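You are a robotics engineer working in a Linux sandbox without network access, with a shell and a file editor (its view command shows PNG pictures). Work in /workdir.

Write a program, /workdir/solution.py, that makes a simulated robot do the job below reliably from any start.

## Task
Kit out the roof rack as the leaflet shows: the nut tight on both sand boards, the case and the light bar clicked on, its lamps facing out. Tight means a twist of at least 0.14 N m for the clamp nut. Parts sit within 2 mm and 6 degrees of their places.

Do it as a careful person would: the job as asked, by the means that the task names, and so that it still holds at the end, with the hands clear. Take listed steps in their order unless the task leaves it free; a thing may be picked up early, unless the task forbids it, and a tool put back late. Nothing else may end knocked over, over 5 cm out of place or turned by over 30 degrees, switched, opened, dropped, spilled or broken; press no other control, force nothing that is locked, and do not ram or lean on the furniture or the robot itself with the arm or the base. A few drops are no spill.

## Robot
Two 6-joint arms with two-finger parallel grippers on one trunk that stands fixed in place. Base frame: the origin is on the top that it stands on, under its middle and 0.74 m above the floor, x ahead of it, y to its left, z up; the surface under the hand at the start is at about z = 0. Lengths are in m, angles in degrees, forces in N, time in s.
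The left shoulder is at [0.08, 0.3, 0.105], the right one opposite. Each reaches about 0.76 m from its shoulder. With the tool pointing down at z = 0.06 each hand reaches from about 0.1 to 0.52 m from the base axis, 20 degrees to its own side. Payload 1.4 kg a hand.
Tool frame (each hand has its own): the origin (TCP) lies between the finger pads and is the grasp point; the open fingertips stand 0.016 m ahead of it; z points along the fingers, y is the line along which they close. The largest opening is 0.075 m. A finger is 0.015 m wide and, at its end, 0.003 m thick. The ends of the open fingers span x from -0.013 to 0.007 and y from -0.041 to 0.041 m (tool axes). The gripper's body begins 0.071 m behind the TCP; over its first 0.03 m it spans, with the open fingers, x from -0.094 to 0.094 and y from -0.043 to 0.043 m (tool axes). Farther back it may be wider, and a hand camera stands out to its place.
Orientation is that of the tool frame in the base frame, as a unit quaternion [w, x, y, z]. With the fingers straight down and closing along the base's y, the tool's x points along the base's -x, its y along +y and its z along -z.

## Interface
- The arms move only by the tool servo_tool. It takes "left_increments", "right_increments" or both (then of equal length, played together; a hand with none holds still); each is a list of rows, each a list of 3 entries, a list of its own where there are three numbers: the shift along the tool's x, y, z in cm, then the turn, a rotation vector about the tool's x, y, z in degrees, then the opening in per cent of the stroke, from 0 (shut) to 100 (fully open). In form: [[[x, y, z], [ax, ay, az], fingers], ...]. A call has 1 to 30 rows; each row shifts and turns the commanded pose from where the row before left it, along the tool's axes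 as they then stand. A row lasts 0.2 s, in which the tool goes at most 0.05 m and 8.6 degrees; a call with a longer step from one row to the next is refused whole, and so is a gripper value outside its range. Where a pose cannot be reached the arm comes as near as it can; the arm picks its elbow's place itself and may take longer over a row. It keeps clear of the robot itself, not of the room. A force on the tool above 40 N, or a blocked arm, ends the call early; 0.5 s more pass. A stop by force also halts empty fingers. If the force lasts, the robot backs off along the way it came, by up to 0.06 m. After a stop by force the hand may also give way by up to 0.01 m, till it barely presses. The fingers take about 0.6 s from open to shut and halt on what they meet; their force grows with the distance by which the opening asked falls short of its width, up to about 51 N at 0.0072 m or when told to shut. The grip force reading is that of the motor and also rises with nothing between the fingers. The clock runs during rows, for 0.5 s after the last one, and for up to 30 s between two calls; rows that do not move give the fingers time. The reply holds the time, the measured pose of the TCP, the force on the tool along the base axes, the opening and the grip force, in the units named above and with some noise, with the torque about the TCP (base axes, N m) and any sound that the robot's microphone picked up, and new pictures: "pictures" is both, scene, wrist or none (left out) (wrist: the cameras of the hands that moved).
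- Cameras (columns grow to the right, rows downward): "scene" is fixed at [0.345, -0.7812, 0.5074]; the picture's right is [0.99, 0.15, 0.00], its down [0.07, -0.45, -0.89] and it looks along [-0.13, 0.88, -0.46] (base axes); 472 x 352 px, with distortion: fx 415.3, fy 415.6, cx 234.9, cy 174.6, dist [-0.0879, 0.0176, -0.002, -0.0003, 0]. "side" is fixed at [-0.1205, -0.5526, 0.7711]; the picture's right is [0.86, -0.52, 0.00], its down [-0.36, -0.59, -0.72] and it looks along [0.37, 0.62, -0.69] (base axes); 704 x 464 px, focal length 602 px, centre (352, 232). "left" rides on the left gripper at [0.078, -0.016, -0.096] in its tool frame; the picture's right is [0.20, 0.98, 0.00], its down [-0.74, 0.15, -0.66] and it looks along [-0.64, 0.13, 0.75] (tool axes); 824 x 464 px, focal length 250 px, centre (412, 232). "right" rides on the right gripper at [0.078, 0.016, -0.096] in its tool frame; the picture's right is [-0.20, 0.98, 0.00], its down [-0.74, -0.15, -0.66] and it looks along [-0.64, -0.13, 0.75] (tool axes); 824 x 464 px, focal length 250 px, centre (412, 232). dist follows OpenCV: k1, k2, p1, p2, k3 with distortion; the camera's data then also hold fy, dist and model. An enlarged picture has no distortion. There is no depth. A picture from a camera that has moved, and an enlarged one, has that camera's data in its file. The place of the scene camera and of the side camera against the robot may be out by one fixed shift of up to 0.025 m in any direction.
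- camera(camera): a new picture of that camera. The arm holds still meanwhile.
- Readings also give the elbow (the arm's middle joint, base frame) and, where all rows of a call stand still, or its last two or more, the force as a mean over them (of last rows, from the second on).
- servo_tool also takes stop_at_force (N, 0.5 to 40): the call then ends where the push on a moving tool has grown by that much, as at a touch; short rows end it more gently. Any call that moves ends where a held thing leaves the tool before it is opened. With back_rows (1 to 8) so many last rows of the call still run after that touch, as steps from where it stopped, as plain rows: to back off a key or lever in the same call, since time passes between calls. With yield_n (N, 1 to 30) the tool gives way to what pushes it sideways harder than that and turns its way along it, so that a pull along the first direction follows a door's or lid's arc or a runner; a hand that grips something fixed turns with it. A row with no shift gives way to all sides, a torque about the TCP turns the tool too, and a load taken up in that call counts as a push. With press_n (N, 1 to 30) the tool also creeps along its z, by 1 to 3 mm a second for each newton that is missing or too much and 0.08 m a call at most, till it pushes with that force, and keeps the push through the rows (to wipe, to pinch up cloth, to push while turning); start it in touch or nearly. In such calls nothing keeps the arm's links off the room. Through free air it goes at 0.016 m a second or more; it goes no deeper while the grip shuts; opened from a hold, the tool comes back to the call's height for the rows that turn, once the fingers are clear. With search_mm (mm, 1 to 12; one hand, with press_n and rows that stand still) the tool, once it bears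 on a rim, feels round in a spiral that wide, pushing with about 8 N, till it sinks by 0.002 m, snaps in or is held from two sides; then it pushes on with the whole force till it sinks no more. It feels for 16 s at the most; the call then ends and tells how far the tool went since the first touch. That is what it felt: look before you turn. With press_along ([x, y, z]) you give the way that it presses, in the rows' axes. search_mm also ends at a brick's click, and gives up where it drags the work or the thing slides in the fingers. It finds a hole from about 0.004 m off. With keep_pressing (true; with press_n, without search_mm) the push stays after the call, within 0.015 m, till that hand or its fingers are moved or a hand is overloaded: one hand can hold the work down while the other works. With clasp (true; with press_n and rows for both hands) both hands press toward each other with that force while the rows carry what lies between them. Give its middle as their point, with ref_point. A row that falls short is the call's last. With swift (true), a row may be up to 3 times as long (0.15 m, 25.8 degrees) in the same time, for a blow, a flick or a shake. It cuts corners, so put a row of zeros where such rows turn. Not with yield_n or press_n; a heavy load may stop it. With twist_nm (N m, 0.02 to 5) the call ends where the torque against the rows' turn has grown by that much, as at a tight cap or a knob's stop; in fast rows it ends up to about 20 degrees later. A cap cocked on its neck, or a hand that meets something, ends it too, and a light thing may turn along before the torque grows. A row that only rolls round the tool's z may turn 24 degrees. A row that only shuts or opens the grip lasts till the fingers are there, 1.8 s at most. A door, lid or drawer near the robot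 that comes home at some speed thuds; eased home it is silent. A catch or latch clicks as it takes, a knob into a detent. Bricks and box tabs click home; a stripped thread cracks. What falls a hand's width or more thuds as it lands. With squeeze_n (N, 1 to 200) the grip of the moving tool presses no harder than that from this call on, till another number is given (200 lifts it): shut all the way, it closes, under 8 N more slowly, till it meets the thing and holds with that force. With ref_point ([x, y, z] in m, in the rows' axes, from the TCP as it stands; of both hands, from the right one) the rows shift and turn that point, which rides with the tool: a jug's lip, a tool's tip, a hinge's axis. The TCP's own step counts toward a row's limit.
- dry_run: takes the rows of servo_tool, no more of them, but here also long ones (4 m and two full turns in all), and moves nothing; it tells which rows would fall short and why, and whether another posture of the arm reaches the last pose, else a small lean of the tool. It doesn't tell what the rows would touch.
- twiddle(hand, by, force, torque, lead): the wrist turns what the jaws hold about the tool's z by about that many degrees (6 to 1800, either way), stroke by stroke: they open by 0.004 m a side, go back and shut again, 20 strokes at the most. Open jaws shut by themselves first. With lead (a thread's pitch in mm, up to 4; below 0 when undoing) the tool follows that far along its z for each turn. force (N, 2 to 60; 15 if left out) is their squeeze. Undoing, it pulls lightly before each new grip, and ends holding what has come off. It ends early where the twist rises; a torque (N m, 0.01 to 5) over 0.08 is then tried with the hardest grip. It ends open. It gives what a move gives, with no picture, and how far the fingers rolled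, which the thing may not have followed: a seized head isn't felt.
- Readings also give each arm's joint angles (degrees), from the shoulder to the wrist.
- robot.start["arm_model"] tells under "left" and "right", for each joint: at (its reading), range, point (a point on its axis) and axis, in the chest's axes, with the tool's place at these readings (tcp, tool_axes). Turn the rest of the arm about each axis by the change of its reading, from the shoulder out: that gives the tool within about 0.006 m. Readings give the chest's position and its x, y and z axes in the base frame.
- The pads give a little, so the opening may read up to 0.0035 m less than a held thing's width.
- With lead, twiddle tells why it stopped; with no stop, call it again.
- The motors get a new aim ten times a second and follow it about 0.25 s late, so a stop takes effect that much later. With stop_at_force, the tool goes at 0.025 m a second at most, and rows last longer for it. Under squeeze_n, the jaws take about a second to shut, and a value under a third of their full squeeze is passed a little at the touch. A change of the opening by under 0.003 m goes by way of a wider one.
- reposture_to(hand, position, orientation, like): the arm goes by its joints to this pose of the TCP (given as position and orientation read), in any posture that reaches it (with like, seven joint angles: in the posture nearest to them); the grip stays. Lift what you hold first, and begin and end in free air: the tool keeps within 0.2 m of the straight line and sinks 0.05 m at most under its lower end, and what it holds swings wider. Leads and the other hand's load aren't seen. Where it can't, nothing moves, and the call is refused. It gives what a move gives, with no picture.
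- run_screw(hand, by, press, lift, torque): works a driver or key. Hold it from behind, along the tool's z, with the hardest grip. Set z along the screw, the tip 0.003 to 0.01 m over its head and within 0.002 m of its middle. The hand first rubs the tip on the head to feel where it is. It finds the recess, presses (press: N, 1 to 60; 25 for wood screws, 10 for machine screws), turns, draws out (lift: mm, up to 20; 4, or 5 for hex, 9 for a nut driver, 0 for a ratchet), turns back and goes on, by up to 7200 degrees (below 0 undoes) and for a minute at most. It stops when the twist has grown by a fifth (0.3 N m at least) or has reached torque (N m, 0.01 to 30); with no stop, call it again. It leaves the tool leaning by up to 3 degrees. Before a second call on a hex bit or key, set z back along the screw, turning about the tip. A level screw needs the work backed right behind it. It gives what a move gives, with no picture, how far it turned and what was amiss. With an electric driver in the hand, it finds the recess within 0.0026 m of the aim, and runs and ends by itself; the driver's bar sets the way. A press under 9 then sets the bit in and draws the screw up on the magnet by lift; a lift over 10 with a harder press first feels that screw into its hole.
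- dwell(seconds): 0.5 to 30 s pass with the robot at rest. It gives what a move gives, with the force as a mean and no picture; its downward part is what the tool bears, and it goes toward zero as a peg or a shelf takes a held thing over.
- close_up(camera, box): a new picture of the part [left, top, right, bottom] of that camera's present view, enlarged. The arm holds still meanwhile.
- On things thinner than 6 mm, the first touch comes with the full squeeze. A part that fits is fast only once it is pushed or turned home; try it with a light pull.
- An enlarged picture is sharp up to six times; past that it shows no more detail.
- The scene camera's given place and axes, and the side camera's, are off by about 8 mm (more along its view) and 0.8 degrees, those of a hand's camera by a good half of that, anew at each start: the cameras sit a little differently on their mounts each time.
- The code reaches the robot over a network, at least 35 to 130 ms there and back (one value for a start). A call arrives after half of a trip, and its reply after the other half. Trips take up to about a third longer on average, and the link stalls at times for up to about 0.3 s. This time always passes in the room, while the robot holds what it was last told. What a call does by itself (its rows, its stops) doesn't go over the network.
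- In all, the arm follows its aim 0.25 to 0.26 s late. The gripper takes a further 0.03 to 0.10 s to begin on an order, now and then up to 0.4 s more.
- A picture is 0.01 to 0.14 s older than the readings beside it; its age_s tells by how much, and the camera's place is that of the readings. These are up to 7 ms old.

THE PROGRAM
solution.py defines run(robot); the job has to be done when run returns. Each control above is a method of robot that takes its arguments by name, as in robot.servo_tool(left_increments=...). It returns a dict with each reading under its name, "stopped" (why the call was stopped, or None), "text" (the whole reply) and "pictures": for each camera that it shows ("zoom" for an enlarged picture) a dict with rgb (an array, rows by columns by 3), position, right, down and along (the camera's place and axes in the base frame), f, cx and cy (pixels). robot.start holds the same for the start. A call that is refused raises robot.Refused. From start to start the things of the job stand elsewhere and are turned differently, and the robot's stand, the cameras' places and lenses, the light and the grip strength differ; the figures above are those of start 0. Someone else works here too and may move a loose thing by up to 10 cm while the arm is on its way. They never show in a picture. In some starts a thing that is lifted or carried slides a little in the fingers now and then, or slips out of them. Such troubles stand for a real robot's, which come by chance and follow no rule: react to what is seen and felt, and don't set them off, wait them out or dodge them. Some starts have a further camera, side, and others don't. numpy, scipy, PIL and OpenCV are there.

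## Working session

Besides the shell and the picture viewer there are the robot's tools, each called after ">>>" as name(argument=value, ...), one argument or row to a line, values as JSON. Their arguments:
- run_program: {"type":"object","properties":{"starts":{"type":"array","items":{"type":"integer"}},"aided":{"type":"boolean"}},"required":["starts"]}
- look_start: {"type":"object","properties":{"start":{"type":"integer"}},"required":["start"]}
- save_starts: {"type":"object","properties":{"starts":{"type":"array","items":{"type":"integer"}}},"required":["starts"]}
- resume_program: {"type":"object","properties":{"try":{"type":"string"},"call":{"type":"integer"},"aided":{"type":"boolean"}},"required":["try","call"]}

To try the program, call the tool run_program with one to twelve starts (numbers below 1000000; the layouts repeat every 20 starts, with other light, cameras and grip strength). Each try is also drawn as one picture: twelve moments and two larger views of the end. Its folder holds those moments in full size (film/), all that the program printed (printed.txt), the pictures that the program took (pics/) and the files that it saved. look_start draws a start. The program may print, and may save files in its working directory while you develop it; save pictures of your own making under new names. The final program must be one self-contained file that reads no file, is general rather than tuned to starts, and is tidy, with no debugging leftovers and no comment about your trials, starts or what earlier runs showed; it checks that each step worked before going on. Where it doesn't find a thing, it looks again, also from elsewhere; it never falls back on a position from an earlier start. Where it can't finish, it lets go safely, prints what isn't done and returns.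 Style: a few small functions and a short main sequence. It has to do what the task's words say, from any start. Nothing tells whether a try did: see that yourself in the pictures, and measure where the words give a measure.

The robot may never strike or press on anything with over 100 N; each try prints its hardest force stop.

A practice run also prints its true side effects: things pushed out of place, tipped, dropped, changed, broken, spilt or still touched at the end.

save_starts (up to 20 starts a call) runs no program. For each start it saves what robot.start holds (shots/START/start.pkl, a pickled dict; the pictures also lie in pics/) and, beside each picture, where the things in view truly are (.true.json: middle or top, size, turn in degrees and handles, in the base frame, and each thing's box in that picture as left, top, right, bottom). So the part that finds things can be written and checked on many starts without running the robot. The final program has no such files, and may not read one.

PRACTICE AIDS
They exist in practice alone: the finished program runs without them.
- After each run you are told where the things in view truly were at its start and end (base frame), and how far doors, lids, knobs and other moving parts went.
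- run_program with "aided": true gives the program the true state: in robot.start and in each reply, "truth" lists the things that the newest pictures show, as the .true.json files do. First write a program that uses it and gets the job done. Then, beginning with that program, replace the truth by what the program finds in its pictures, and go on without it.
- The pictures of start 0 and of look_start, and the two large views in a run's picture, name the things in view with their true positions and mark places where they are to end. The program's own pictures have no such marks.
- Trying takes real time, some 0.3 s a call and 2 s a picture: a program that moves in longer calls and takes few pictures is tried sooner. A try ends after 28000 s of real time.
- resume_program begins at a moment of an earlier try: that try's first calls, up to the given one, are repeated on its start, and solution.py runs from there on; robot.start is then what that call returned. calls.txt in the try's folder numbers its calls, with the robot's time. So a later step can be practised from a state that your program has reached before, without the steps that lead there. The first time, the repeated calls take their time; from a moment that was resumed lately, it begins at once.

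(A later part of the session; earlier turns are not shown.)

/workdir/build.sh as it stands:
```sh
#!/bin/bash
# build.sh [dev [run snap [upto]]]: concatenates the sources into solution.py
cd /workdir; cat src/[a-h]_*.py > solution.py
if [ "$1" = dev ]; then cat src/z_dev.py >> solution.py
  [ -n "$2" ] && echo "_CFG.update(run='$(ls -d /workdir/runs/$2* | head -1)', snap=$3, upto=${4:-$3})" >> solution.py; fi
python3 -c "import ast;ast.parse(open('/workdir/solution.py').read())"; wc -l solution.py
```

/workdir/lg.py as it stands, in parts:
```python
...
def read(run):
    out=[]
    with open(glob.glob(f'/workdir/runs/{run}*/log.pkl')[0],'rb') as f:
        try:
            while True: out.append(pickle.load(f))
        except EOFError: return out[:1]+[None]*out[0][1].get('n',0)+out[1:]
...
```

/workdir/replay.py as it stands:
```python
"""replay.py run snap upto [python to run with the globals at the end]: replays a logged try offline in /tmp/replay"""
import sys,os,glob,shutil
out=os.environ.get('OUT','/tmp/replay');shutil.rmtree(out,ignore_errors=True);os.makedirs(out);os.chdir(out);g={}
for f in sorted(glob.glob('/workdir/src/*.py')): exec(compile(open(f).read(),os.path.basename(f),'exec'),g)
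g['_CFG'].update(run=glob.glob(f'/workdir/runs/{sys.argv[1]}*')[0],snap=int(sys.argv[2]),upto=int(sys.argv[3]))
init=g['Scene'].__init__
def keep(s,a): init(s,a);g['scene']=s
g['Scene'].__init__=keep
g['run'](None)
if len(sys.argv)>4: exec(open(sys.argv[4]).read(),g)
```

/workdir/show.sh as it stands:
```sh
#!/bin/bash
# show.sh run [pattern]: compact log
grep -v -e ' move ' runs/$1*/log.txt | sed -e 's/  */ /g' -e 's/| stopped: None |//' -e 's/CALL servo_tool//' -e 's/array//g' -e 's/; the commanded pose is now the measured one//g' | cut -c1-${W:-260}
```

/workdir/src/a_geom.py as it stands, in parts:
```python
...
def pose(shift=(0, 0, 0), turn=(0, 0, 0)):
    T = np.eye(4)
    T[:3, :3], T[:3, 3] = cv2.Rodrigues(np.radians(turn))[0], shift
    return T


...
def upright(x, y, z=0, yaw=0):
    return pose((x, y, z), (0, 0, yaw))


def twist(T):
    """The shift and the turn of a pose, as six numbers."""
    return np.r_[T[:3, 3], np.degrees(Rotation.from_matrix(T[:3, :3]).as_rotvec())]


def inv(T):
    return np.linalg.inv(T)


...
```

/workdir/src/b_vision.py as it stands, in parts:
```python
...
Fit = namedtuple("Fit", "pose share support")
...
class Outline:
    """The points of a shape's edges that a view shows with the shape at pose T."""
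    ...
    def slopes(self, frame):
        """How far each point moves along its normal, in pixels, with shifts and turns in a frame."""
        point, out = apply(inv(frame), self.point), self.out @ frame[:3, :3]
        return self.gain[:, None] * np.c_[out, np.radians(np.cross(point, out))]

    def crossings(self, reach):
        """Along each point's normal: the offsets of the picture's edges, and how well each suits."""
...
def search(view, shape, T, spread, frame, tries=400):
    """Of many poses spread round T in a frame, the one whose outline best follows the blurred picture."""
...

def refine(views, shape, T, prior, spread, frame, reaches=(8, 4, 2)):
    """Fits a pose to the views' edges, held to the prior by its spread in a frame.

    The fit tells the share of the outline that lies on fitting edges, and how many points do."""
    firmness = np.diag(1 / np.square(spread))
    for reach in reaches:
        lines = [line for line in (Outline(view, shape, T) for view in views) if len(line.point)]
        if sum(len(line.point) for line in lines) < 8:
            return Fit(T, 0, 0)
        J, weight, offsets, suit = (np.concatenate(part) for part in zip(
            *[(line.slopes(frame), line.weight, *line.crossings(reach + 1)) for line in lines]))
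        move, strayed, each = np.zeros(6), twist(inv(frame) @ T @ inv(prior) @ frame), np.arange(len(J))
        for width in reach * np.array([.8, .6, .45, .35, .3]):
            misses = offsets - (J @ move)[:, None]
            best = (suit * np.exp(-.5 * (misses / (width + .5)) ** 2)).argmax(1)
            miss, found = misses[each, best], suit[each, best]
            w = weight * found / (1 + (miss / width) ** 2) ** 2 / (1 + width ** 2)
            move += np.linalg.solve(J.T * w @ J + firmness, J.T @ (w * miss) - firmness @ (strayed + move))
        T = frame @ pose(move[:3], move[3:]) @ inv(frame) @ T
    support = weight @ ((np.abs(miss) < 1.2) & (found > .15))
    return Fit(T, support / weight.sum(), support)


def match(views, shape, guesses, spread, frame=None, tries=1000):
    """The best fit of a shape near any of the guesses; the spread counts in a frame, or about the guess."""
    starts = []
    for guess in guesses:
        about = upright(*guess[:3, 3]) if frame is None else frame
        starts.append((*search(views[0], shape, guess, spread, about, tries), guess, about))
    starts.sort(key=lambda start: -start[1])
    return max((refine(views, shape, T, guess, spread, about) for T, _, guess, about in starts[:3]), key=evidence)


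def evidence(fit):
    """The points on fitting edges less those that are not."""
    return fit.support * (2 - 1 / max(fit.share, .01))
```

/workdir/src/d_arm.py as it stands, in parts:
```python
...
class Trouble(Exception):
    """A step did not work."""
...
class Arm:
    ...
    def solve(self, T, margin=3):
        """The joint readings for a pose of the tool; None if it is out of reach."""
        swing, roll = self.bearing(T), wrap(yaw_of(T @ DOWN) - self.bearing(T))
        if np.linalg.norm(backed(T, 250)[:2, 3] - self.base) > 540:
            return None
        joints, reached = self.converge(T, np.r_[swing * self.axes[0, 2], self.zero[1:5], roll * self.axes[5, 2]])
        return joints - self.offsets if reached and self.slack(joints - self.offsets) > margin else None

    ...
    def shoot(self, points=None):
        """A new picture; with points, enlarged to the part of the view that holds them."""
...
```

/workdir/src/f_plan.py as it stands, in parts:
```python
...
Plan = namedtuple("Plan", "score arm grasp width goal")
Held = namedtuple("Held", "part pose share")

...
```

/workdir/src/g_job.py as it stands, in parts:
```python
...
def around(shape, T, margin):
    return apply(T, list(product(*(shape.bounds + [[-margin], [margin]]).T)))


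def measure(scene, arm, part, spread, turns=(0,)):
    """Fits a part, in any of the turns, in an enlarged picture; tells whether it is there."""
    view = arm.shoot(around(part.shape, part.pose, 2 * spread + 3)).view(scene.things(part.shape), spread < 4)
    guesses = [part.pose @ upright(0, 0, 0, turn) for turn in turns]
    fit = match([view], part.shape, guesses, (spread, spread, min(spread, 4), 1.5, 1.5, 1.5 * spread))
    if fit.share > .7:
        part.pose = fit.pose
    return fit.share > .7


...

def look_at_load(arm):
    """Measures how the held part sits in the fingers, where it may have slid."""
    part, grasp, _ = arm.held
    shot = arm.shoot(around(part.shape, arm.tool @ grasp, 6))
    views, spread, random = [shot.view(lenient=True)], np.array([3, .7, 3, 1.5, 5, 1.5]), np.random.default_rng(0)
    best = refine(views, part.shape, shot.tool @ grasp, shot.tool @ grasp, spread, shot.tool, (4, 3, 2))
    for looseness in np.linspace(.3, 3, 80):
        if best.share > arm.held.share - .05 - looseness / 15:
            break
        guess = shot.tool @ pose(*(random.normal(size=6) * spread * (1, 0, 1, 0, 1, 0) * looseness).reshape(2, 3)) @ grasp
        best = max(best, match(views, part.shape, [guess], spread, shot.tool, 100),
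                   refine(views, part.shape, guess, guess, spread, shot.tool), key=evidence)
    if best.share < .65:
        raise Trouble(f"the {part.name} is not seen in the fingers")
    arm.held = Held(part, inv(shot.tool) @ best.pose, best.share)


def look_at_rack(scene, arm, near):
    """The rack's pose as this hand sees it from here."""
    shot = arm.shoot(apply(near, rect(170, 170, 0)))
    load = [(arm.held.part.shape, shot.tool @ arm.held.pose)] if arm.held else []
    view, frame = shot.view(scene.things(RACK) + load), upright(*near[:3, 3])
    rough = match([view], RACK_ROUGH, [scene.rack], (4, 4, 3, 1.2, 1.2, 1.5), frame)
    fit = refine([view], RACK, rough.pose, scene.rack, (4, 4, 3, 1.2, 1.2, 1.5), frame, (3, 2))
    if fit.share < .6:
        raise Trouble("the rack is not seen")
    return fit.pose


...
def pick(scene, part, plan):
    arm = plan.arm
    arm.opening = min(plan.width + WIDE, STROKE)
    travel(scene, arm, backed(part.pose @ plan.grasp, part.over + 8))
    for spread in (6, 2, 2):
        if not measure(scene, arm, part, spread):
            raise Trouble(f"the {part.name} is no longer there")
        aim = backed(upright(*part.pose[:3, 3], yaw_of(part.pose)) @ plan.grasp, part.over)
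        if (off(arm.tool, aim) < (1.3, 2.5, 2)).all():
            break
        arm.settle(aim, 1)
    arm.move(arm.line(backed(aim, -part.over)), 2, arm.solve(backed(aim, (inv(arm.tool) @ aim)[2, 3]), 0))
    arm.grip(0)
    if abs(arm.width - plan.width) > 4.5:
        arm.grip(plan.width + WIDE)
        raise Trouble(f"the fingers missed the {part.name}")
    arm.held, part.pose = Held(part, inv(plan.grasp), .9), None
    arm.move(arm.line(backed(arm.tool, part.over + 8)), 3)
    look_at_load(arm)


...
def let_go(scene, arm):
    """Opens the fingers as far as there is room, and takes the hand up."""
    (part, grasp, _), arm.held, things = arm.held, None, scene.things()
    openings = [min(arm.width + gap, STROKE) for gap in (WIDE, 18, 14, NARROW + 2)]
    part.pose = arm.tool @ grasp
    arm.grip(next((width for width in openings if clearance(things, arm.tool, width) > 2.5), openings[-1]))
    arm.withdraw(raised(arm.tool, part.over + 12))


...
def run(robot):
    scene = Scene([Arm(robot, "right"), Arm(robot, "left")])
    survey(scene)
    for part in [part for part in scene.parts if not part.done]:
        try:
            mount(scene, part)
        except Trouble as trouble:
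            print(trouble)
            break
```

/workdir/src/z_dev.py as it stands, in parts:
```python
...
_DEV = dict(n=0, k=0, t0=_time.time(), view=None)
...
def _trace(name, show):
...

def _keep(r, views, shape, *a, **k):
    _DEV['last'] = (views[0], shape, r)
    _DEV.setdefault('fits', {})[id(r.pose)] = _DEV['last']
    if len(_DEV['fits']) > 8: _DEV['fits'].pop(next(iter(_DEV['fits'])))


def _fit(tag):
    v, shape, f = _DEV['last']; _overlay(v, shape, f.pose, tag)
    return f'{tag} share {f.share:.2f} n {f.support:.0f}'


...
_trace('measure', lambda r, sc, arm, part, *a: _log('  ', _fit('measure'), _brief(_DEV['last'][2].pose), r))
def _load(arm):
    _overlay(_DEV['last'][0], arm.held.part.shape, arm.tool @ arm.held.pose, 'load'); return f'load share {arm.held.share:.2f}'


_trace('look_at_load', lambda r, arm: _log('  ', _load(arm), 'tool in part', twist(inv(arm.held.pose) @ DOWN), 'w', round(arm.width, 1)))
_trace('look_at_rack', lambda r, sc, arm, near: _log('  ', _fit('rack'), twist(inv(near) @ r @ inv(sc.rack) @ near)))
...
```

View /workdir/pics/a.png

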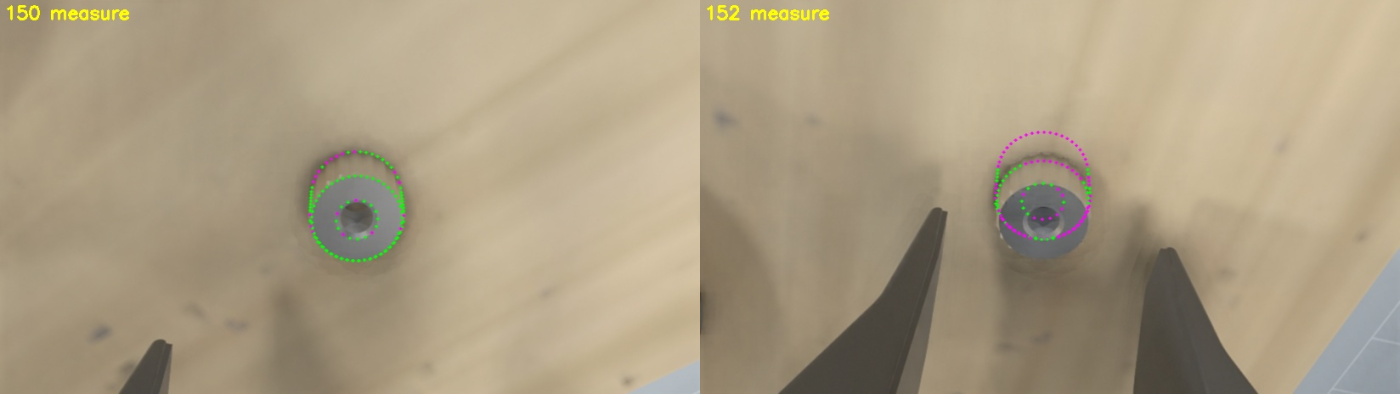

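```bash
cd /workdir && python3 - <<'E'
s=open('src/b_vision.py').read()
old=s[s.index("def match(views"):s.index("def evidence")]
new='''def match(view, shape, guesses, spread, frame=None, tries=1000, restarts=0):
    """The best fit of a shape near any of the guesses; the spread counts in a frame, or about the guess.

    While no fit is good, it starts again from scattered poses."""
    starts, random, spread = [], np.random.default_rng(0), np.array(spread)
    for guess in guesses:
        about = upright(*guess[:3, 3]) if frame is None else frame
        starts.append((*search(view, shape, guess, spread, about, tries), guess, about))
    starts.sort(key=lambda start: -start[1])
    best = max((refine(view, shape, T, guess, spread, about) for T, _, guess, about in starts[:3]), key=evidence)
    for k in range(restarts):
        _, _, guess, about = starts[k % len(starts)]
        if k < len(starts):
            fit = refine(view, shape, guess, guess, spread, about, (4, 3, 2))
        elif best.share < max(.93 - k / 60, .76):
            T = about @ pose(*(random.normal(size=6) * spread * min(k / 20, 1.3)).reshape(2, 3)) @ inv(about) @ guess
            T = search(view, shape, T, spread / 4, about, 100)[0] if k % 2 else T
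            fit = refine(view, shape, T, guess, spread, about, (12, 6, 3, 2))
        best = max(best, fit, key=evidence)
    return best


'''
s=s.replace(old,new)
old=s[s.index("def refine(views"):s.index("def match(view")]
new='''def refine(view, shape, T, prior, spread, frame, reaches=(8, 4, 2)):
    """Fits a pose to a view's edges, held to the prior by its spread in a frame.

    The fit tells the share of the outline that lies on fitting edges, and how many points do."""
    firmness = np.diag(1 / np.square(spread))
    for reach in reaches:
        line = Outline(view, shape, T)
        if len(line.point) < 8:
            return Fit(T, 0, 0)
        J, (offsets, suit) = line.slopes(frame), line.crossings(reach + 1)
        move, strayed, each = np.zeros(6), twist(inv(frame) @ T @ inv(prior) @ frame), np.arange(len(J))
        for width in reach * np.array([.8, .6, .45, .35, .3]):
            misses = offsets - (J @ move)[:, None]
            best = (suit * np.exp(-.5 * (misses / (width + .5)) ** 2)).argmax(1)
            miss, found = misses[each, best], suit[each, best]
            w = line.weight * found / (1 + (miss / width) ** 2) ** 2 / (1 + width ** 2)
            move += np.linalg.solve(J.T * w @ J + firmness, J.T @ (w * miss) - firmness @ (strayed + move))
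        T = frame @ pose(move[:3], move[3:]) @ inv(frame) @ T
    support = line.weight @ ((np.abs(miss) < 1.2) & (found > .15))
    return Fit(T, support / line.weight.sum(), support)


'''
s=s.replace(old,new)
open('src/b_vision.py','w').write(s)
for f in ('d_arm','e_scene','g_job'):
    s=open(f'src/{f}.py').read()
    s=s.replace("match([view],","match(view,").replace("refine([view],","refine(view,")
    open(f'src/{f}.py','w').write(s)
s=open('src/g_job.py').read()
old=s[s.index("def look_at_load(arm):"):s.index("def look_at_rack")]
new='''def look_at_load(arm):
    """Measures how the held part sits in the fingers, where it may have slid."""
    part, grasp = arm.held
    view = arm.shoot(around(part.shape, arm.tool @ grasp, 6)).view(lenient=True)
    fit = match(view, part.shape, [arm.tool @ grasp], (4, .7, 4, 1.5, 8, 1.5), arm.tool, restarts=120)
    if fit.share < .65:
        raise Trouble(f"the {part.name} is not seen in the fingers")
    arm.held = Held(part, inv(arm.tool) @ fit.pose)


'''
s=s.replace(old,new).replace("(part, grasp, _), arm.held","(part, grasp), arm.held").replace("Held(part, inv(plan.grasp), .9)","Held(part, inv(plan.grasp))")
s=s.replace("1.5, 1.5, 1.5 * spread))","1.5, 1.5, 1.5 * spread), restarts=60)")
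open('src/g_job.py','w').write(s)
s=open('src/f_plan.py').read()
s=s.replace('"part pose share")','"part pose")')
open('src/f_plan.py','w').write(s)
s=open('src/z_dev.py').read()
old=s[s.index("def _keep("):s.index("def _fit(")]
s=s.replace(old,'''def _keep(r, view, shape, *a, **k):
    _DEV['last'] = (view, shape, r)


''')
old=s[s.index("def _load(arm)"):s.index("_trace('look_at_load'")]
s=s.replace(old,'').replace("_load(arm),","_fit('load'),")
open('src/z_dev.py','w').write(s)
E
grep -n "_fit('load')" src/z_dev.py | cut -c1-100; python3 replay.py 017 147 152;  cat /tmp/replay/log.txt | cut -c1-150;python3 replay.py 011 118 147;  grep -e load -e meas /tmp/replay/log.txt | cut -c1-150;  ./build.sh dev 012 147
```

```text
100:_trace('look_at_load', lambda r, arm: _log('  ', _fit('load'), 'tool in part', twist(inv(arm.hel
[147|1s] #### MOUNT clamp nut
[150|2s]    measure share 0.82 n 85 [119.6  53.7   1.3   0.1   0.1   1.8] True
[150|2s]  = inspect True
[150|4s] PLAN clamp nut [119.6  53.7   1.3   0.1   0.1   1.8] 20.5 ('left', array([  0. ,   0. ,  18.2,  -0. ,  -0. , -90. ]), array([285.5,  36.6,  4
[152|5s]    measure share 0.79 n 79 [118.3  52.7   1.7  -0.2  -0.1   1.8] True
[152|5s]      off [ 1.5  1.  -6.7 -0.4 -0.  -1.4]
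[153|5s] END
Traceback (most recent call last):
  File "z_dev.py", line 144, in run
  File "g_job.py", line 237, in run
  File "z_dev.py", line 128, in mount
  File "g_job.py", line 226, in mount
  File "g_job.py", line 142, in let_go
  File "d_arm.py", line 143, in withdraw
  File "z_dev.py", line 111, in _dev_move
  File "d_arm.py", line 129, in move
  File "d_arm.py", line 112, in servo
  File "z_dev.py", line 50, in call
RuntimeError: replay diverged at 146: close_up vs servo_tool

[121|3s]    measure share 0.99 n 150 [289.4 313.8  10.6   0.7  -1.3 160.9] True
[123|4s]    measure share 1.00 n 138 [289.8 311.2  11.3   1.2  -1.1 160.6] True
[126|4s]    measure share 0.98 n 133 [289.7 312.1  11.5   1.2  -1.5 160.9] True
[130|5s]    load share 0.97 n 102 tool in part [ -0.   -0.1  15.5   1.4  -0.2 179.6] w 31.3
[132|5s]    load share 0.87 n 91 tool in part [ -0.4  -0.1  15.4   0.9  -0.6 179.6] w 31.3
[137|7s]    load share 0.87 n 91 tool in part [ -0.5  -0.3  15.2   1.2  -1.5 179.6] w 31.3
1302 solution.py
```

```bash
cd /workdir && python3 - <<'E'
s=open('src/g_job.py').read()
s=s.replace("""            print(trouble)
            break
""","""            print(trouble)
            if any(arm.held for arm in scene.arms):
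                break
""")
open('src/g_job.py','w').write(s)
E
./build.sh dev 012 147
```

```text
1303 solution.py
```

>>> resume_program(
  try="012_start40",
  call=147,
  aided=true,
)

```text
start 40: the program ran to its end; ended at 930 s after 326 calls; force stops 0; side effects: rk cool broken; rk case broken; picture: runs/018_start40/film.png
truly, at the start (base frame, m): sand board middle [0.297, 0.311, 0.017], turned -18.0 degrees; sand board middle [0.279, 0.256, 0.017], turned -18.0 degrees; model jerry can middle [0.447, -0.009, 0.024], turned 104.0 degrees; model jerry can middle [0.393, -0.25, 0.024], turned -67.0 degrees; model extinguisher middle [0.501, -0.27, 0.022], turned -62.0 degrees; model cool box middle [0.327, -0.2, 0.016], turned -1.0 degrees; clamp nut middle [0.122, 0.054, 0.006], turned 157.0 degrees; model cargo case middle [0.245, -0.274, 0.015], turned -170.0 degrees; light bar middle [0.457, 0.157, 0.011], turned -169.0 degrees; board rest middle [0.288, 0.283, 0.007], turned -18.0 degrees; spur gear middle [0.351, 0.422, 0.02], turned -90.0 degrees; output gear middle [0.275, 0.422, 0.027], turned -90.0 degrees; gear block middle [0.313, 0.46, 0.006], turned -90.0 degrees; input gear middle [0.351, 0.498, 0.032], turned -90.0 degrees; idler gear middle [0.275, 0.498, 0.027], turned -90.0 degrees; thumb nut middle [0.423, 0.53, 0.006], turned -90.0 degrees
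truly, at the end (base frame, m): sand board middle [0.289, 0.035, 0.043], turned -90.0 degrees; sand board middle [0.289, 0.035, 0.037], turned -90.0 degrees; model jerry can middle [0.28, -0.079, 0.053], turned -90.0 degrees; model jerry can middle [0.324, -0.078, 0.053], turned -90.0 degrees; model extinguisher middle [0.378, -0.083, 0.051], turned 117.0 degrees; model cool box middle [-8.35, -0.65, -60.724], turned -2.0 degrees; clamp nut middle [0.288, 0.035, 0.052], turned -72.0 degrees; model cargo case middle [-8.35, 0.35, -60.725], turned -170.0 degrees; light bar middle [0.327, 0.127, 0.046], turned -88.0 degrees; idler gear middle [0.275, 0.498, 0.027], turned -90.0 degrees; output gear middle [0.275, 0.422, 0.027], turned -90.0 degrees; gear block middle [0.313, 0.46, 0.006], turned -90.0 degrees; input gear middle [0.351, 0.498, 0.032], turned -90.0 degrees; spur gear middle [0.351, 0.422, 0.02], turned -90.0 degrees; board rest middle [0.288, 0.283, 0.007], turned -18.0 degrees; roof rack leaflet middle [0.611, 0.1, 0.133], turned -93.0 degrees
the fingers missed the cargo case
the fingers missed the cool box
```

```bash
cd /workdir && W=210 ./show.sh 018
```

```text
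[147|2s] #### MOUNT clamp nut
[150|10s] measure share 0.82 n 85 [119.9 53.7 0.8 0.2 -0.2 0.7] True
[150|10s] = inspect True
[150|12s] PLAN clamp nut [119.9 53.7 0.8 0.2 -0.2 0.7] 20.5 ('left', ([ 0. , 0. , 18.2, -0. , -0. , -90. ]), ([285.5, 36.6, 46. , 0. , 0. , -60.8]))
[152|21s] measure share 0.80 n 79 [118.5 52.9 1.8 -0.1 -0.3 1.8] True
[152|21s] off [ 1.5 0.4 -6.7 -0.5 0.2 0.3]
[156|29s] measure share 0.79 n 78 [119.2 52.5 1.5 -0.7 0.4 1.8] True
[156|29s] off [ 0.8 -2.5 -1.2 -0.2 -0.1 0.3]
[159|35s] measure share 0.81 n 80 [119.3 52.6 1.7 -1. 0.3 1.5] True
[159|35s] off [-0.1 -1.8 0.4 0.2 0.2 -0.3]
[165|45s] load share 0.80 n 48 tool in part [ -0.1 -0.5 17.4 0.2 0.2 -90. ] w 18.5
[165|45s] = pick 
[167|55s] load share 0.81 n 49 tool in part [ -0.1 -0.5 17.4 0.1 0.3 -89.9] w 18.5
[168|58s] rack share 0.87 n 621 [-0.5 -0.9 1.5 -0.4 -0.2 0.1]
[168|58s] off [ 2.3 0.3 20.8 -0. -1.9 0.1]
[172|72s] load share 0.79 n 47 tool in part [ -0.1 -0.6 17.2 0.2 0.2 -90. ] w 18.5
[173|75s] rack share 0.85 n 583 [-0.7 -1. 1.4 -0.3 -0.3 0.1]
[173|75s] off [-1.8 -0.1 -1.1 -0.3 0.3 0.2]
[178|93s] off [ 0.2 -0.3 1.3 0.1 0.1 0.2]
[179|99s]  {'press_n': 5} t 379.3 [([0.2889, 0.0307, 0.0723], [0.9, -2.3, 6.5], 0.06, -91.2)]  
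[179|99s] off [ 1.7 0.9 -0.3 0.1 -0.4 0.3]
[179|99s] off [ 1.7 0.9 -0.3 0.1 -0.4 0.3]
[179|99s] off [ 1.7 0.9 -0.3 0.1 -0.4 0.3]
[179|99s] = seat 
[184|114s] rack share 0.94 n 626 [-1.6 -0.8 0.2 -0.4 0.2 0.3]
[185|116s] measure share 0.88 n 88 [284.3 38.1 51.8 -0.4 -0.4 -60.4] True
[190|129s]  {'press_n': 3, 'twist_nm': 0.35} t 401.6 [([0.2872, 0.0302, 0.0733], [-0.2, -4.7, 7.2], 0.1, -98.6)]  
[195|139s] measure share 0.87 n 87 [284.5 38.6 51.2 -0.1 -0.1 -60.8] True
[200|148s]  {'press_n': 3, 'twist_nm': 0.35} t 422.1 [([0.2877, 0.0303, 0.0685], [-0.3, -1.6, 7.5], 0.11, -99.4)]  
[205|157s] measure share 0.88 n 87 [284.5 38.4 50.5 -0.2 -0.3 -61.1] True
[209|167s]  {'press_n': 3, 'twist_nm': 0.35} t 440.4 [([0.288, 0.0305, 0.0719], [1.1, -4.7, 7.9], 0.08, -99.4)]  
[214|177s] measure share 0.91 n 91 [284.4 38.5 49.9 -0. -0.2 -61.2] True
[219|188s]  {'press_n': 3, 'twist_nm': 0.35} t 460.3 [([0.2881, 0.0305, 0.0695], [0.7, -4.4, 8.4], 0.1, -99.8)]  
[224|200s] measure share 0.87 n 87 [284.9 38.4 49.7 -0.1 -0.2 -61.3] True
[229|214s]  {'press_n': 3, 'twist_nm': 0.35} t 480.6 [([0.288, 0.0301, 0.0689], [0.2, -5.2, 7.8], 0.07, -99.8)]  
[234|224s] measure share 0.86 n 86 [284.5 38.4 48.7 0.1 -0.1 -61.7] True
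[238|236s]  {'press_n': 3, 'twist_nm': 0.35} t 499.5 [([0.2885, 0.0305, 0.0694], [0.1, -4.1, 7.0], 0.11, -99.3)]  
[243|248s] measure share 0.88 n 88 [284.3 38.4 48.3 -0.2 0.1 -61.7] True
[247|258s]  {'press_n': 3, 'twist_nm': 0.35} t 517.9 [([0.288, 0.0305, 0.0697], [1.1, -4.5, 9.6], 0.11, -100.0)]  
[252|272s] measure share 0.88 n 88 [284.5 38.5 47.5 -0.1 -0. -61.7] True
[256|285s]  {'press_n': 3, 'twist_nm': 0.35} t 536.5 [([0.2882, 0.0302, 0.0671], [0.1, -4.4, 7.6], 0.09, -99.7)]  
[261|297s] measure share 0.91 n 76 [284.4 38.5 46.8 0. -0.2 -61.7] True
[266|312s]  {'press_n': 3, 'twist_nm': 0.35} t 556.6 [([0.2883, 0.0302, 0.0673], [-0.3, -3.1, 6.9], 0.13, -99.7)]  
[271|328s] measure share 0.94 n 76 [284.7 38.2 46.4 -0.1 -0.4 -61.7] True
[276|343s]  {'press_n': 3, 'twist_nm': 0.35} t 576.8 [([0.2879, 0.0303, 0.0675], [-1.8, -1.1, 7.1], 0.18, -99.3)]  
[281|357s] measure share 0.92 n 73 [284.6 38.5 45.8 -0. -0.2 -61.9] True
[285|386s]  {'press_n': 3, 'twist_nm': 0.35} t 596.8 [([0.288, 0.0294, 0.0658], [-3.7, 4.1, -2.3], -0.26, -35.5)] | stopped: stopped in row 12 (left hand): the torque grew by the amount asked | stopped in row 1
[289|400s] measure share 0.94 n 75 [284.3 38.7 45.6 0.2 -0.3 -61.6] True
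[294|414s]  {'press_n': 3, 'twist_nm': 0.35} t 611.8 [([0.2912, 0.0317, 0.0632], [2.8, -2.7, 1.4], -0.24, 96.3)] | stopped: stopped in row 2 (left hand): the torque grew by the amount asked | stopped in row 2 (
[296|419s] = tighten 
[297|421s] rack share 0.93 n 527 [-1.8 -1.6 0.4 -0.3 0.3 0.1]
[298|423s] measure share 0.90 n 72 [283.6 38. 45.9 -0. 0. -60.6] True
[298|423s] off [-0.3 0.6 -0.5 0.2 -0.3 -0. ]
[298|423s] = check 
[298|423s] #### MOUNT light bar
[301|435s] measure share 0.98 n 164 [451.2 162. 0.1 -0.1 0. -79.8] True
[301|435s] = inspect True
[301|435s] PLAN light bar [451.2 162. 0.1 -0.1 0. -79.8] 25.3 ('left', ([-0. , 0. , 21.7, 0. , -0. , 0. ]), ([328.7, 127.7, 30. , 0. , 0. , -0.8]))
[303|443s] measure share 0.98 n 155 [451.3 157.1 1.1 0.2 0.7 -80. ] True
[303|443s] off [ 5.7 -0.9 -6.1 -0.2 0. -0.3]
[307|452s] measure share 0.92 n 144 [452.8 156.6 -0.4 0.2 1.7 -79.5] True
[307|452s] off [ 0.7 -2.2 -1.5 -0. -0. 0.6]
[311|461s] measure share 0.91 n 145 [452.5 156.9 -1. -0. 1.6 -79.5] True
[311|461s] off [-0.1 -1. -1.1 0.2 -0.1 -0.5]
[315|471s] load share 0.93 n 90 tool in part [ 1.6 -0.1 17.6 0.6 0.5 0.6] w 15.3
[315|471s] = pick 
[317|484s] load share 0.91 n 88 tool in part [ 1.6 -0.2 17.8 0.6 0.7 0.6] w 15.3
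[318|487s] rack share 0.89 n 315 [-4.8 -0.7 -1.1 0.5 0. 0.1]
[318|487s] off [ 9.5 2.7 15.4 -1.1 -0.5 -0.4]
[322|497s] load share 0.95 n 92 tool in part [ 1.8 -0.3 18.6 0.5 -1.1 0.1] w 15.3
[323|499s] rack share 0.73 n 285 [-4.8 3.7 0.8 -0.3 1.4 -0.6]
[323|499s] off [-0.9 -4.2 -1.5 1.1 0.3 1.4]
[327|511s] load share 0.91 n 93 tool in part [-1.1 -0.3 18.4 -0.2 1.8 0.7] w 15.3
[328|513s] rack share 0.76 n 296 [-4.9 3.8 0.6 -0.4 1.3 -0.7]
[328|513s] off [ 3.9 -0. 1.1 0.8 -2.7 -0.7]
[332|527s] load share 0.92 n 94 tool in part [ 0.5 -0.3 17.7 -2. 7.2 1.8] w 15.3
[333|530s] rack share 0.76 n 309 [-5.3 4.1 1. -0.5 1.4 -0.7]
[333|530s] off [ 0.5 -0.1 0.3 1.9 -5.5 -1. ]
[336|544s]  {'press_n': 20} t 675.4 [([0.331, 0.1262, 0.0486], [2.3, -0.6, 18.9], 0.04, 27.9)]  
[336|544s] off [ 0.2 -1.8 1. -1.5 -0.2 0.3]
[336|544s] off [ 0.2 -1.8 1. -1.5 -0.2 0.3]
[336|544s] off [ 0.2 -1.8 1. -1.5 -0.2 0.3]
[336|544s] = seat 
[340|551s] rack share 0.74 n 351 [-6.8 0.5 0. -0. 0.6 -0.5]
[341|554s] measure share 0.81 n 126 [321.6 129.1 30.6 -0. 0.4 0.4] True
[341|554s] off [-0.3 0.7 0.6 -0. -0.2 1.6]
[341|554s] = check 
[341|554s] #### MOUNT cargo case
[345|568s] measure share 0.78 n 92 [ 236.9 -274.1 -1.7 -0. -0.3 -170.6] True
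[345|568s] = inspect True
[345|568s] PLAN cargo case [ 236.9 -274.1 -1.7 -0. -0.3 -170.6] 16.2 ('right', ([ 0. , -0. , 28.7, 0. , -0. , 180. ]), ([ 194., -300., 0., 0., 0., 60.]))
[347|575s] measure share 0.98 n 89 [ 235.7 -274.5 -1.7 0.3 -0.5 -170.6] True
[347|575s] off [ 0.2 1.4 -8. 0.1 -0.3 -0.7]
[350|580s] measure share 0.98 n 88 [ 235.5 -274. -1.7 0.1 -0.8 -170.7] True
[350|580s] off [-1. -0.7 -0.1 0.2 -0.3 0. ]
[353|586s] ! pick the fingers missed the cargo case
[353|586s] #### MOUNT cool box
[356|598s] measure share 0.94 n 141 [ 318.7 -199.5 -0.1 -0.1 0.2 -1.9] True
[356|598s] = inspect True
[356|598s] PLAN cool box [ 318.7 -199.5 -0.1 -0.1 0.2 -1.9] 22.9 ('right', ([ -0. , -4.1, 32.7, 11.8, -11.8, 89.4]), ([362.7, -20.4, 30. , -0. , -0. , -90.8]))
[358|609s] measure share 0.73 n 101 [ 319.7 -198.7 -1.2 1.4 -0.3 -2.6] True
[358|609s] off [-0.2 1. -9.1 -0.7 0.5 -1.1]
[361|621s] measure share 0.76 n 106 [ 319.4 -198. -2.1 1.2 0.1 -2.4] True
[361|621s] off [-0.5 -1.2 -0.7 0.1 -0.2 0.1]
[364|629s] ! pick the fingers missed the cool box
[364|629s] #### MOUNT green jerry can
[367|639s] measure share 1.00 n 51 [ 383.6 -252.7 0.2 -0.2 0.8 111.9] True
[367|639s] = inspect True
[367|639s] PLAN green jerry can [ 383.6 -252.7 0.2 -0.2 0.8 111.9] 24.2 ('right', ([-0. , 0. , 35.7, 0. , -0. , 0. ]), ([319.9, -77.9, 30. , 0. , 0. , 89.2]))
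[369|647s] measure share 0.95 n 49 [ 384.9 -250.4 0. -0.1 0.7 111.7] True
[369|647s] off [ 2.5 0.5 -7.5 -0.6 0.4 0.6]
[372|653s] measure share 0.90 n 54 [ 385.7 -250.7 -1. -0.7 -1.1 111.5] True
[372|653s] off [-1.4 -1.1 -2.5 0.1 0.1 -0.2]
[375|659s] measure share 0.91 n 54 [ 386.3 -251.7 -0.3 -1.3 -1.2 111.4] True
[375|659s] off [-1.2 -0.8 -0.1 -0. -0. -0. ]
[382|674s] load share 0.90 n 30 tool in part [-0.4 -0.2 36.1 -0.5 0.3 0.1] w 16.2
[382|674s] = pick 
[384|682s] load share 0.94 n 31 tool in part [-0. -0.2 36. -0.4 0.6 -0.2] w 16.2
[385|685s] rack share 0.96 n 413 [ 0.1 0.5 -0.9 -0.1 -0.5 0.1]
[385|685s] off [ 0.9 0.2 21.4 -0.7 -1.2 0.4]
[390|699s] load share 0.99 n 32 tool in part [ 0.2 -0.3 35.9 -0.5 0.9 -0.1] w 16.2
[391|701s] rack share 0.95 n 392 [-0.5 0.6 -0.7 0.1 -0.4 0. ]
[391|701s] off [ 0.7 -1.6 -0.4 0.1 -0.3 -0.1]
[392|705s] off [ 0.4 0.4 -0.6 0. 0. 0.1]
[393|708s]  {'press_n': 5} t 779.4 [([0.326, -0.0699, 0.0663], [2.1, 2.9, 7.1], -0.01, -46.1)]  
[393|708s] off [-1.2 1.3 0.7 0.2 0.3 0.1]
[393|708s] off [-1.2 1.3 0.7 0.2 0.3 0.1]
[393|708s] off [-1.2 1.3 0.7 0.2 0.3 0.1]
[393|708s] = seat 
[397|713s] rack share 0.92 n 442 [-1.1 1. 0.1 0.2 -0.3 0.1]
[398|715s] measure share 0.95 n 23 [318.8 -78.8 30.4 0.6 0.3 89.6] True
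[398|715s] off [0.2 0.1 0.3 0.4 0.1 0.3]
[398|715s] = check 
[398|715s] #### MOUNT red jerry can
[401|724s] measure share 0.95 n 56 [443.9 -9.7 2.4 0.9 -0.4 -77.2] True
[401|724s] = inspect True
[401|724s] PLAN red jerry can [443.9 -9.7 2.4 0.9 -0.4 -77.2] 21.8 ('right', ([-0. , 0. , 35.7, 0. , -0. , 0. ]), ([275.9, -77.3, 30. , 0. , 0. , 89.2]))
[403|731s] measure share 1.00 n 62 [441. -7.7 1. 0.1 -0.1 -76.9] True
[403|731s] off [ 0.5 -0.4 -25.1 -2.4 1.3 0.4]
[410|744s] measure share 0.91 n 55 [440.3 -9.2 1.1 -1.1 1. -77.4] True
[410|744s] off [ 2.2 0.2 -0.7 0.3 -0.1 -0.5]
[417|758s] measure share 0.92 n 56 [440.8 -9. 1.1 -0.9 0.7 -77.2] True
[417|758s] off [ 1.9 -0.8 -7.5 -0.4 0. -0. ]
[423|769s] load share 0.95 n 31 tool in part [ 0.6 -0.2 33.3 0. 0. -0.8] w 16.0
[423|769s] = pick 
[425|783s] load share 0.97 n 31 tool in part [ 1.2 -0.3 33. -0.1 0.6 -1. ] w 15.9
[426|785s] rack share 0.80 n 315 [ 0.4 1.3 -0.3 0. -0.2 0.3]
[426|785s] off [-0.3 -4.1 9.4 0.9 -0.6 -0.5]
[429|793s] load share 0.93 n 30 tool in part [ 1.3 -0.3 32.7 -0.1 0.6 -1. ] w 15.9
[430|795s] rack share 0.84 n 308 [-0.7 0.5 -0.3 0.2 -0.2 0. ]
[430|795s] off [ 1.8 0.5 -0.2 -0.1 -0.1 0.4]
[433|803s] off [-0.6 0.2 0.4 -0.1 0.1 -0.1]
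[434|807s]  {'press_n': 5} t 849.8 [([0.2819, -0.0682, 0.0632], [1.4, 3.6, 5.9], -0.02, -40.1)]  
[434|807s] off [-1.4 1.1 0.6 0.3 0.4 -0.1]
[434|807s] off [-1.4 1.1 0.6 0.3 0.4 -0.1]
[434|807s] off [-1.4 1.1 0.6 0.3 0.4 -0.1]
[434|807s] = seat 
[438|812s] rack share 0.89 n 359 [-1.3 0.7 0.3 0.2 -0.2 0.1]
[439|814s] measure share 0.90 n 22 [274.8 -78.5 30.5 0.7 0. 89.8] True
[439|814s] off [ 0. 0.4 0.3 0.3 -0.2 0.5]
[439|814s] = check 
[439|814s] #### MOUNT extinguisher
[442|824s] measure share 0.87 n 44 [ 492. -272.6 -0.6 -0.4 1. 90.2] True
[442|824s] = inspect True
[442|825s] PLAN extinguisher [ 492. -272.6 -0.6 -0.4 1. 90.2] 22.1 ('right', ([ 0. , -0. , 32.7, 0. , -0. , 180. ]), ([373.5, -82.6, 30. , -0. , -0. , -90.8]))
[444|829s] measure share 0.90 n 44 [ 491.8 -273. -0.8 -0.3 1. 90.4] True
[444|829s] off [ 3.6 2.6 -3.6 1.1 -0.3 0.4]
[450|841s] measure share 0.96 n 46 [ 491.6 -272.4 -0.8 -0.3 1.2 90.4] True
[450|841s] off [-0.3 -0.3 -0.3 0.1 -0.1 0.1]
[454|846s] load share 0.89 n 27 tool in part [ -0.6 -0.1 34.9 0.9 -0.5 -180. ] w 12.6
[454|846s] = pick 
[456|859s] load share 0.78 n 23 tool in part [ -0.7 -0.2 34.7 0.2 0.3 -180. ] w 12.6
[457|862s] rack share 0.82 n 278 [-0.7 -1.2 0. 0.1 0.1 0.2]
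[457|862s] off [ 2.1 3.4 10.1 -0.8 -0.6 -0.7]
[462|876s] load share 0.76 n 23 tool in part [ -0.5 -0.2 35. 0. 0.1 -180. ] w 12.6
[463|878s] rack share 0.86 n 267 [ 0.1 -0.8 -0.8 -0. 0.3 -0.1]
[463|878s] off [-2.4 0.4 0.2 0.1 -0.3 0.3]
[465|885s] off [ 0.5 -0.6 -0.2 -0.1 -0.1 0.1]
[466|890s]  {'press_n': 5} t 906.1 [([0.3806, -0.073, 0.0622], [2.3, 2.6, 7.2], -0.01, -52.4)]  
[466|890s] off [-0.3 -0.1 -2.8 0.3 0.3 0.1]
[467|892s]  {'press_n': 15} t 908.3 [([0.3805, -0.0734, 0.0612], [2.0, 3.0, 14.9], -0.01, -52.4)]  
[467|892s] off [-0.2 0.2 -3.9 1. 0.7 0.2]
[468|911s]  {'press_n': 5, 'search_mm': 8} t 925.1 [([0.38, -0.076, 0.063], [3.1, 4.0, 8.0], 0.01, -53.7)]  the right tool went since the first touch: [-0.0003, -0.0014, 0.0004]
[468|911s] off [ 0.7 -0.3 -2.4 1.2 3.3 0.6]
[468|911s] = seat 
[472|917s] rack share 0.83 n 299 [ 1.2 -0.5 0.7 0.1 -0.2 0. ]
[473|920s] measure share 0.96 n 33 [373.5 -83.2 30.6 0.7 0.3 -90.7] True
[473|920s] off [-0.6 0.4 -0. 0.1 0.8 0.1]
[473|920s] = check 
[473|920s] END
```

```bash
cd /workdir && ls && ls runs && wc -l src/* && cat build.sh
```

```text
__pycache__
ba0.py
build.sh
cal9.pkl
cal_finger.py
cal_parts.py
cal_parts2.py
cal_rack.py
cal_rack2.py
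dev.py
devs.py
kin.py
lg.py
lib0.py
mont.py
o1.txt
o2.txt
old
pics
rackcal.pkl
rackcal2.pkl
rackfits.pkl
replay.py
runs
shots
show.sh
solution.py
src
start0
t1.py
t10.py
t11.py
t12.py
t13.py
t14.py
t15.py
t16.py
t2.py
t3.py
t4.py
t5.py
t6.py
t7.py
t8.py
t9.py
tab.py
x_survey.py
002_start1
003_start13
004_start8
005_start13
006_start13
007_start13
007_start9
008_start0
009_start21
009_start22
009_start25
009_start26
009_start28
009_start32
009_start37
009_start39
010_start40
011_start40
012_start40
013_start40
014_start40
015_start40
016_start40
017_start40
018_start40
  172 src/a_geom.py
  203 src/b_vision.py
  143 src/c_models.py
  187 src/d_arm.py
  109 src/e_scene.py
   99 src/f_plan.py
  241 src/g_job.py
  148 src/z_dev.py
 1302 total
#!/bin/bash
# build.sh [dev [run snap [upto]]]: concatenates the sources into solution.py
cd /workdir; cat src/[a-h]_*.py > solution.py
if [ "$1" = dev ]; then cat src/z_dev.py >> solution.py
  [ -n "$2" ] && echo "_CFG.update(run='$(ls -d /workdir/runs/$2* | head -1)', snap=$3, upto=${4:-$3})" >> solution.py; fi
python3 -c "import ast;ast.parse(open('/workdir/solution.py').read())"; wc -l solution.py
```

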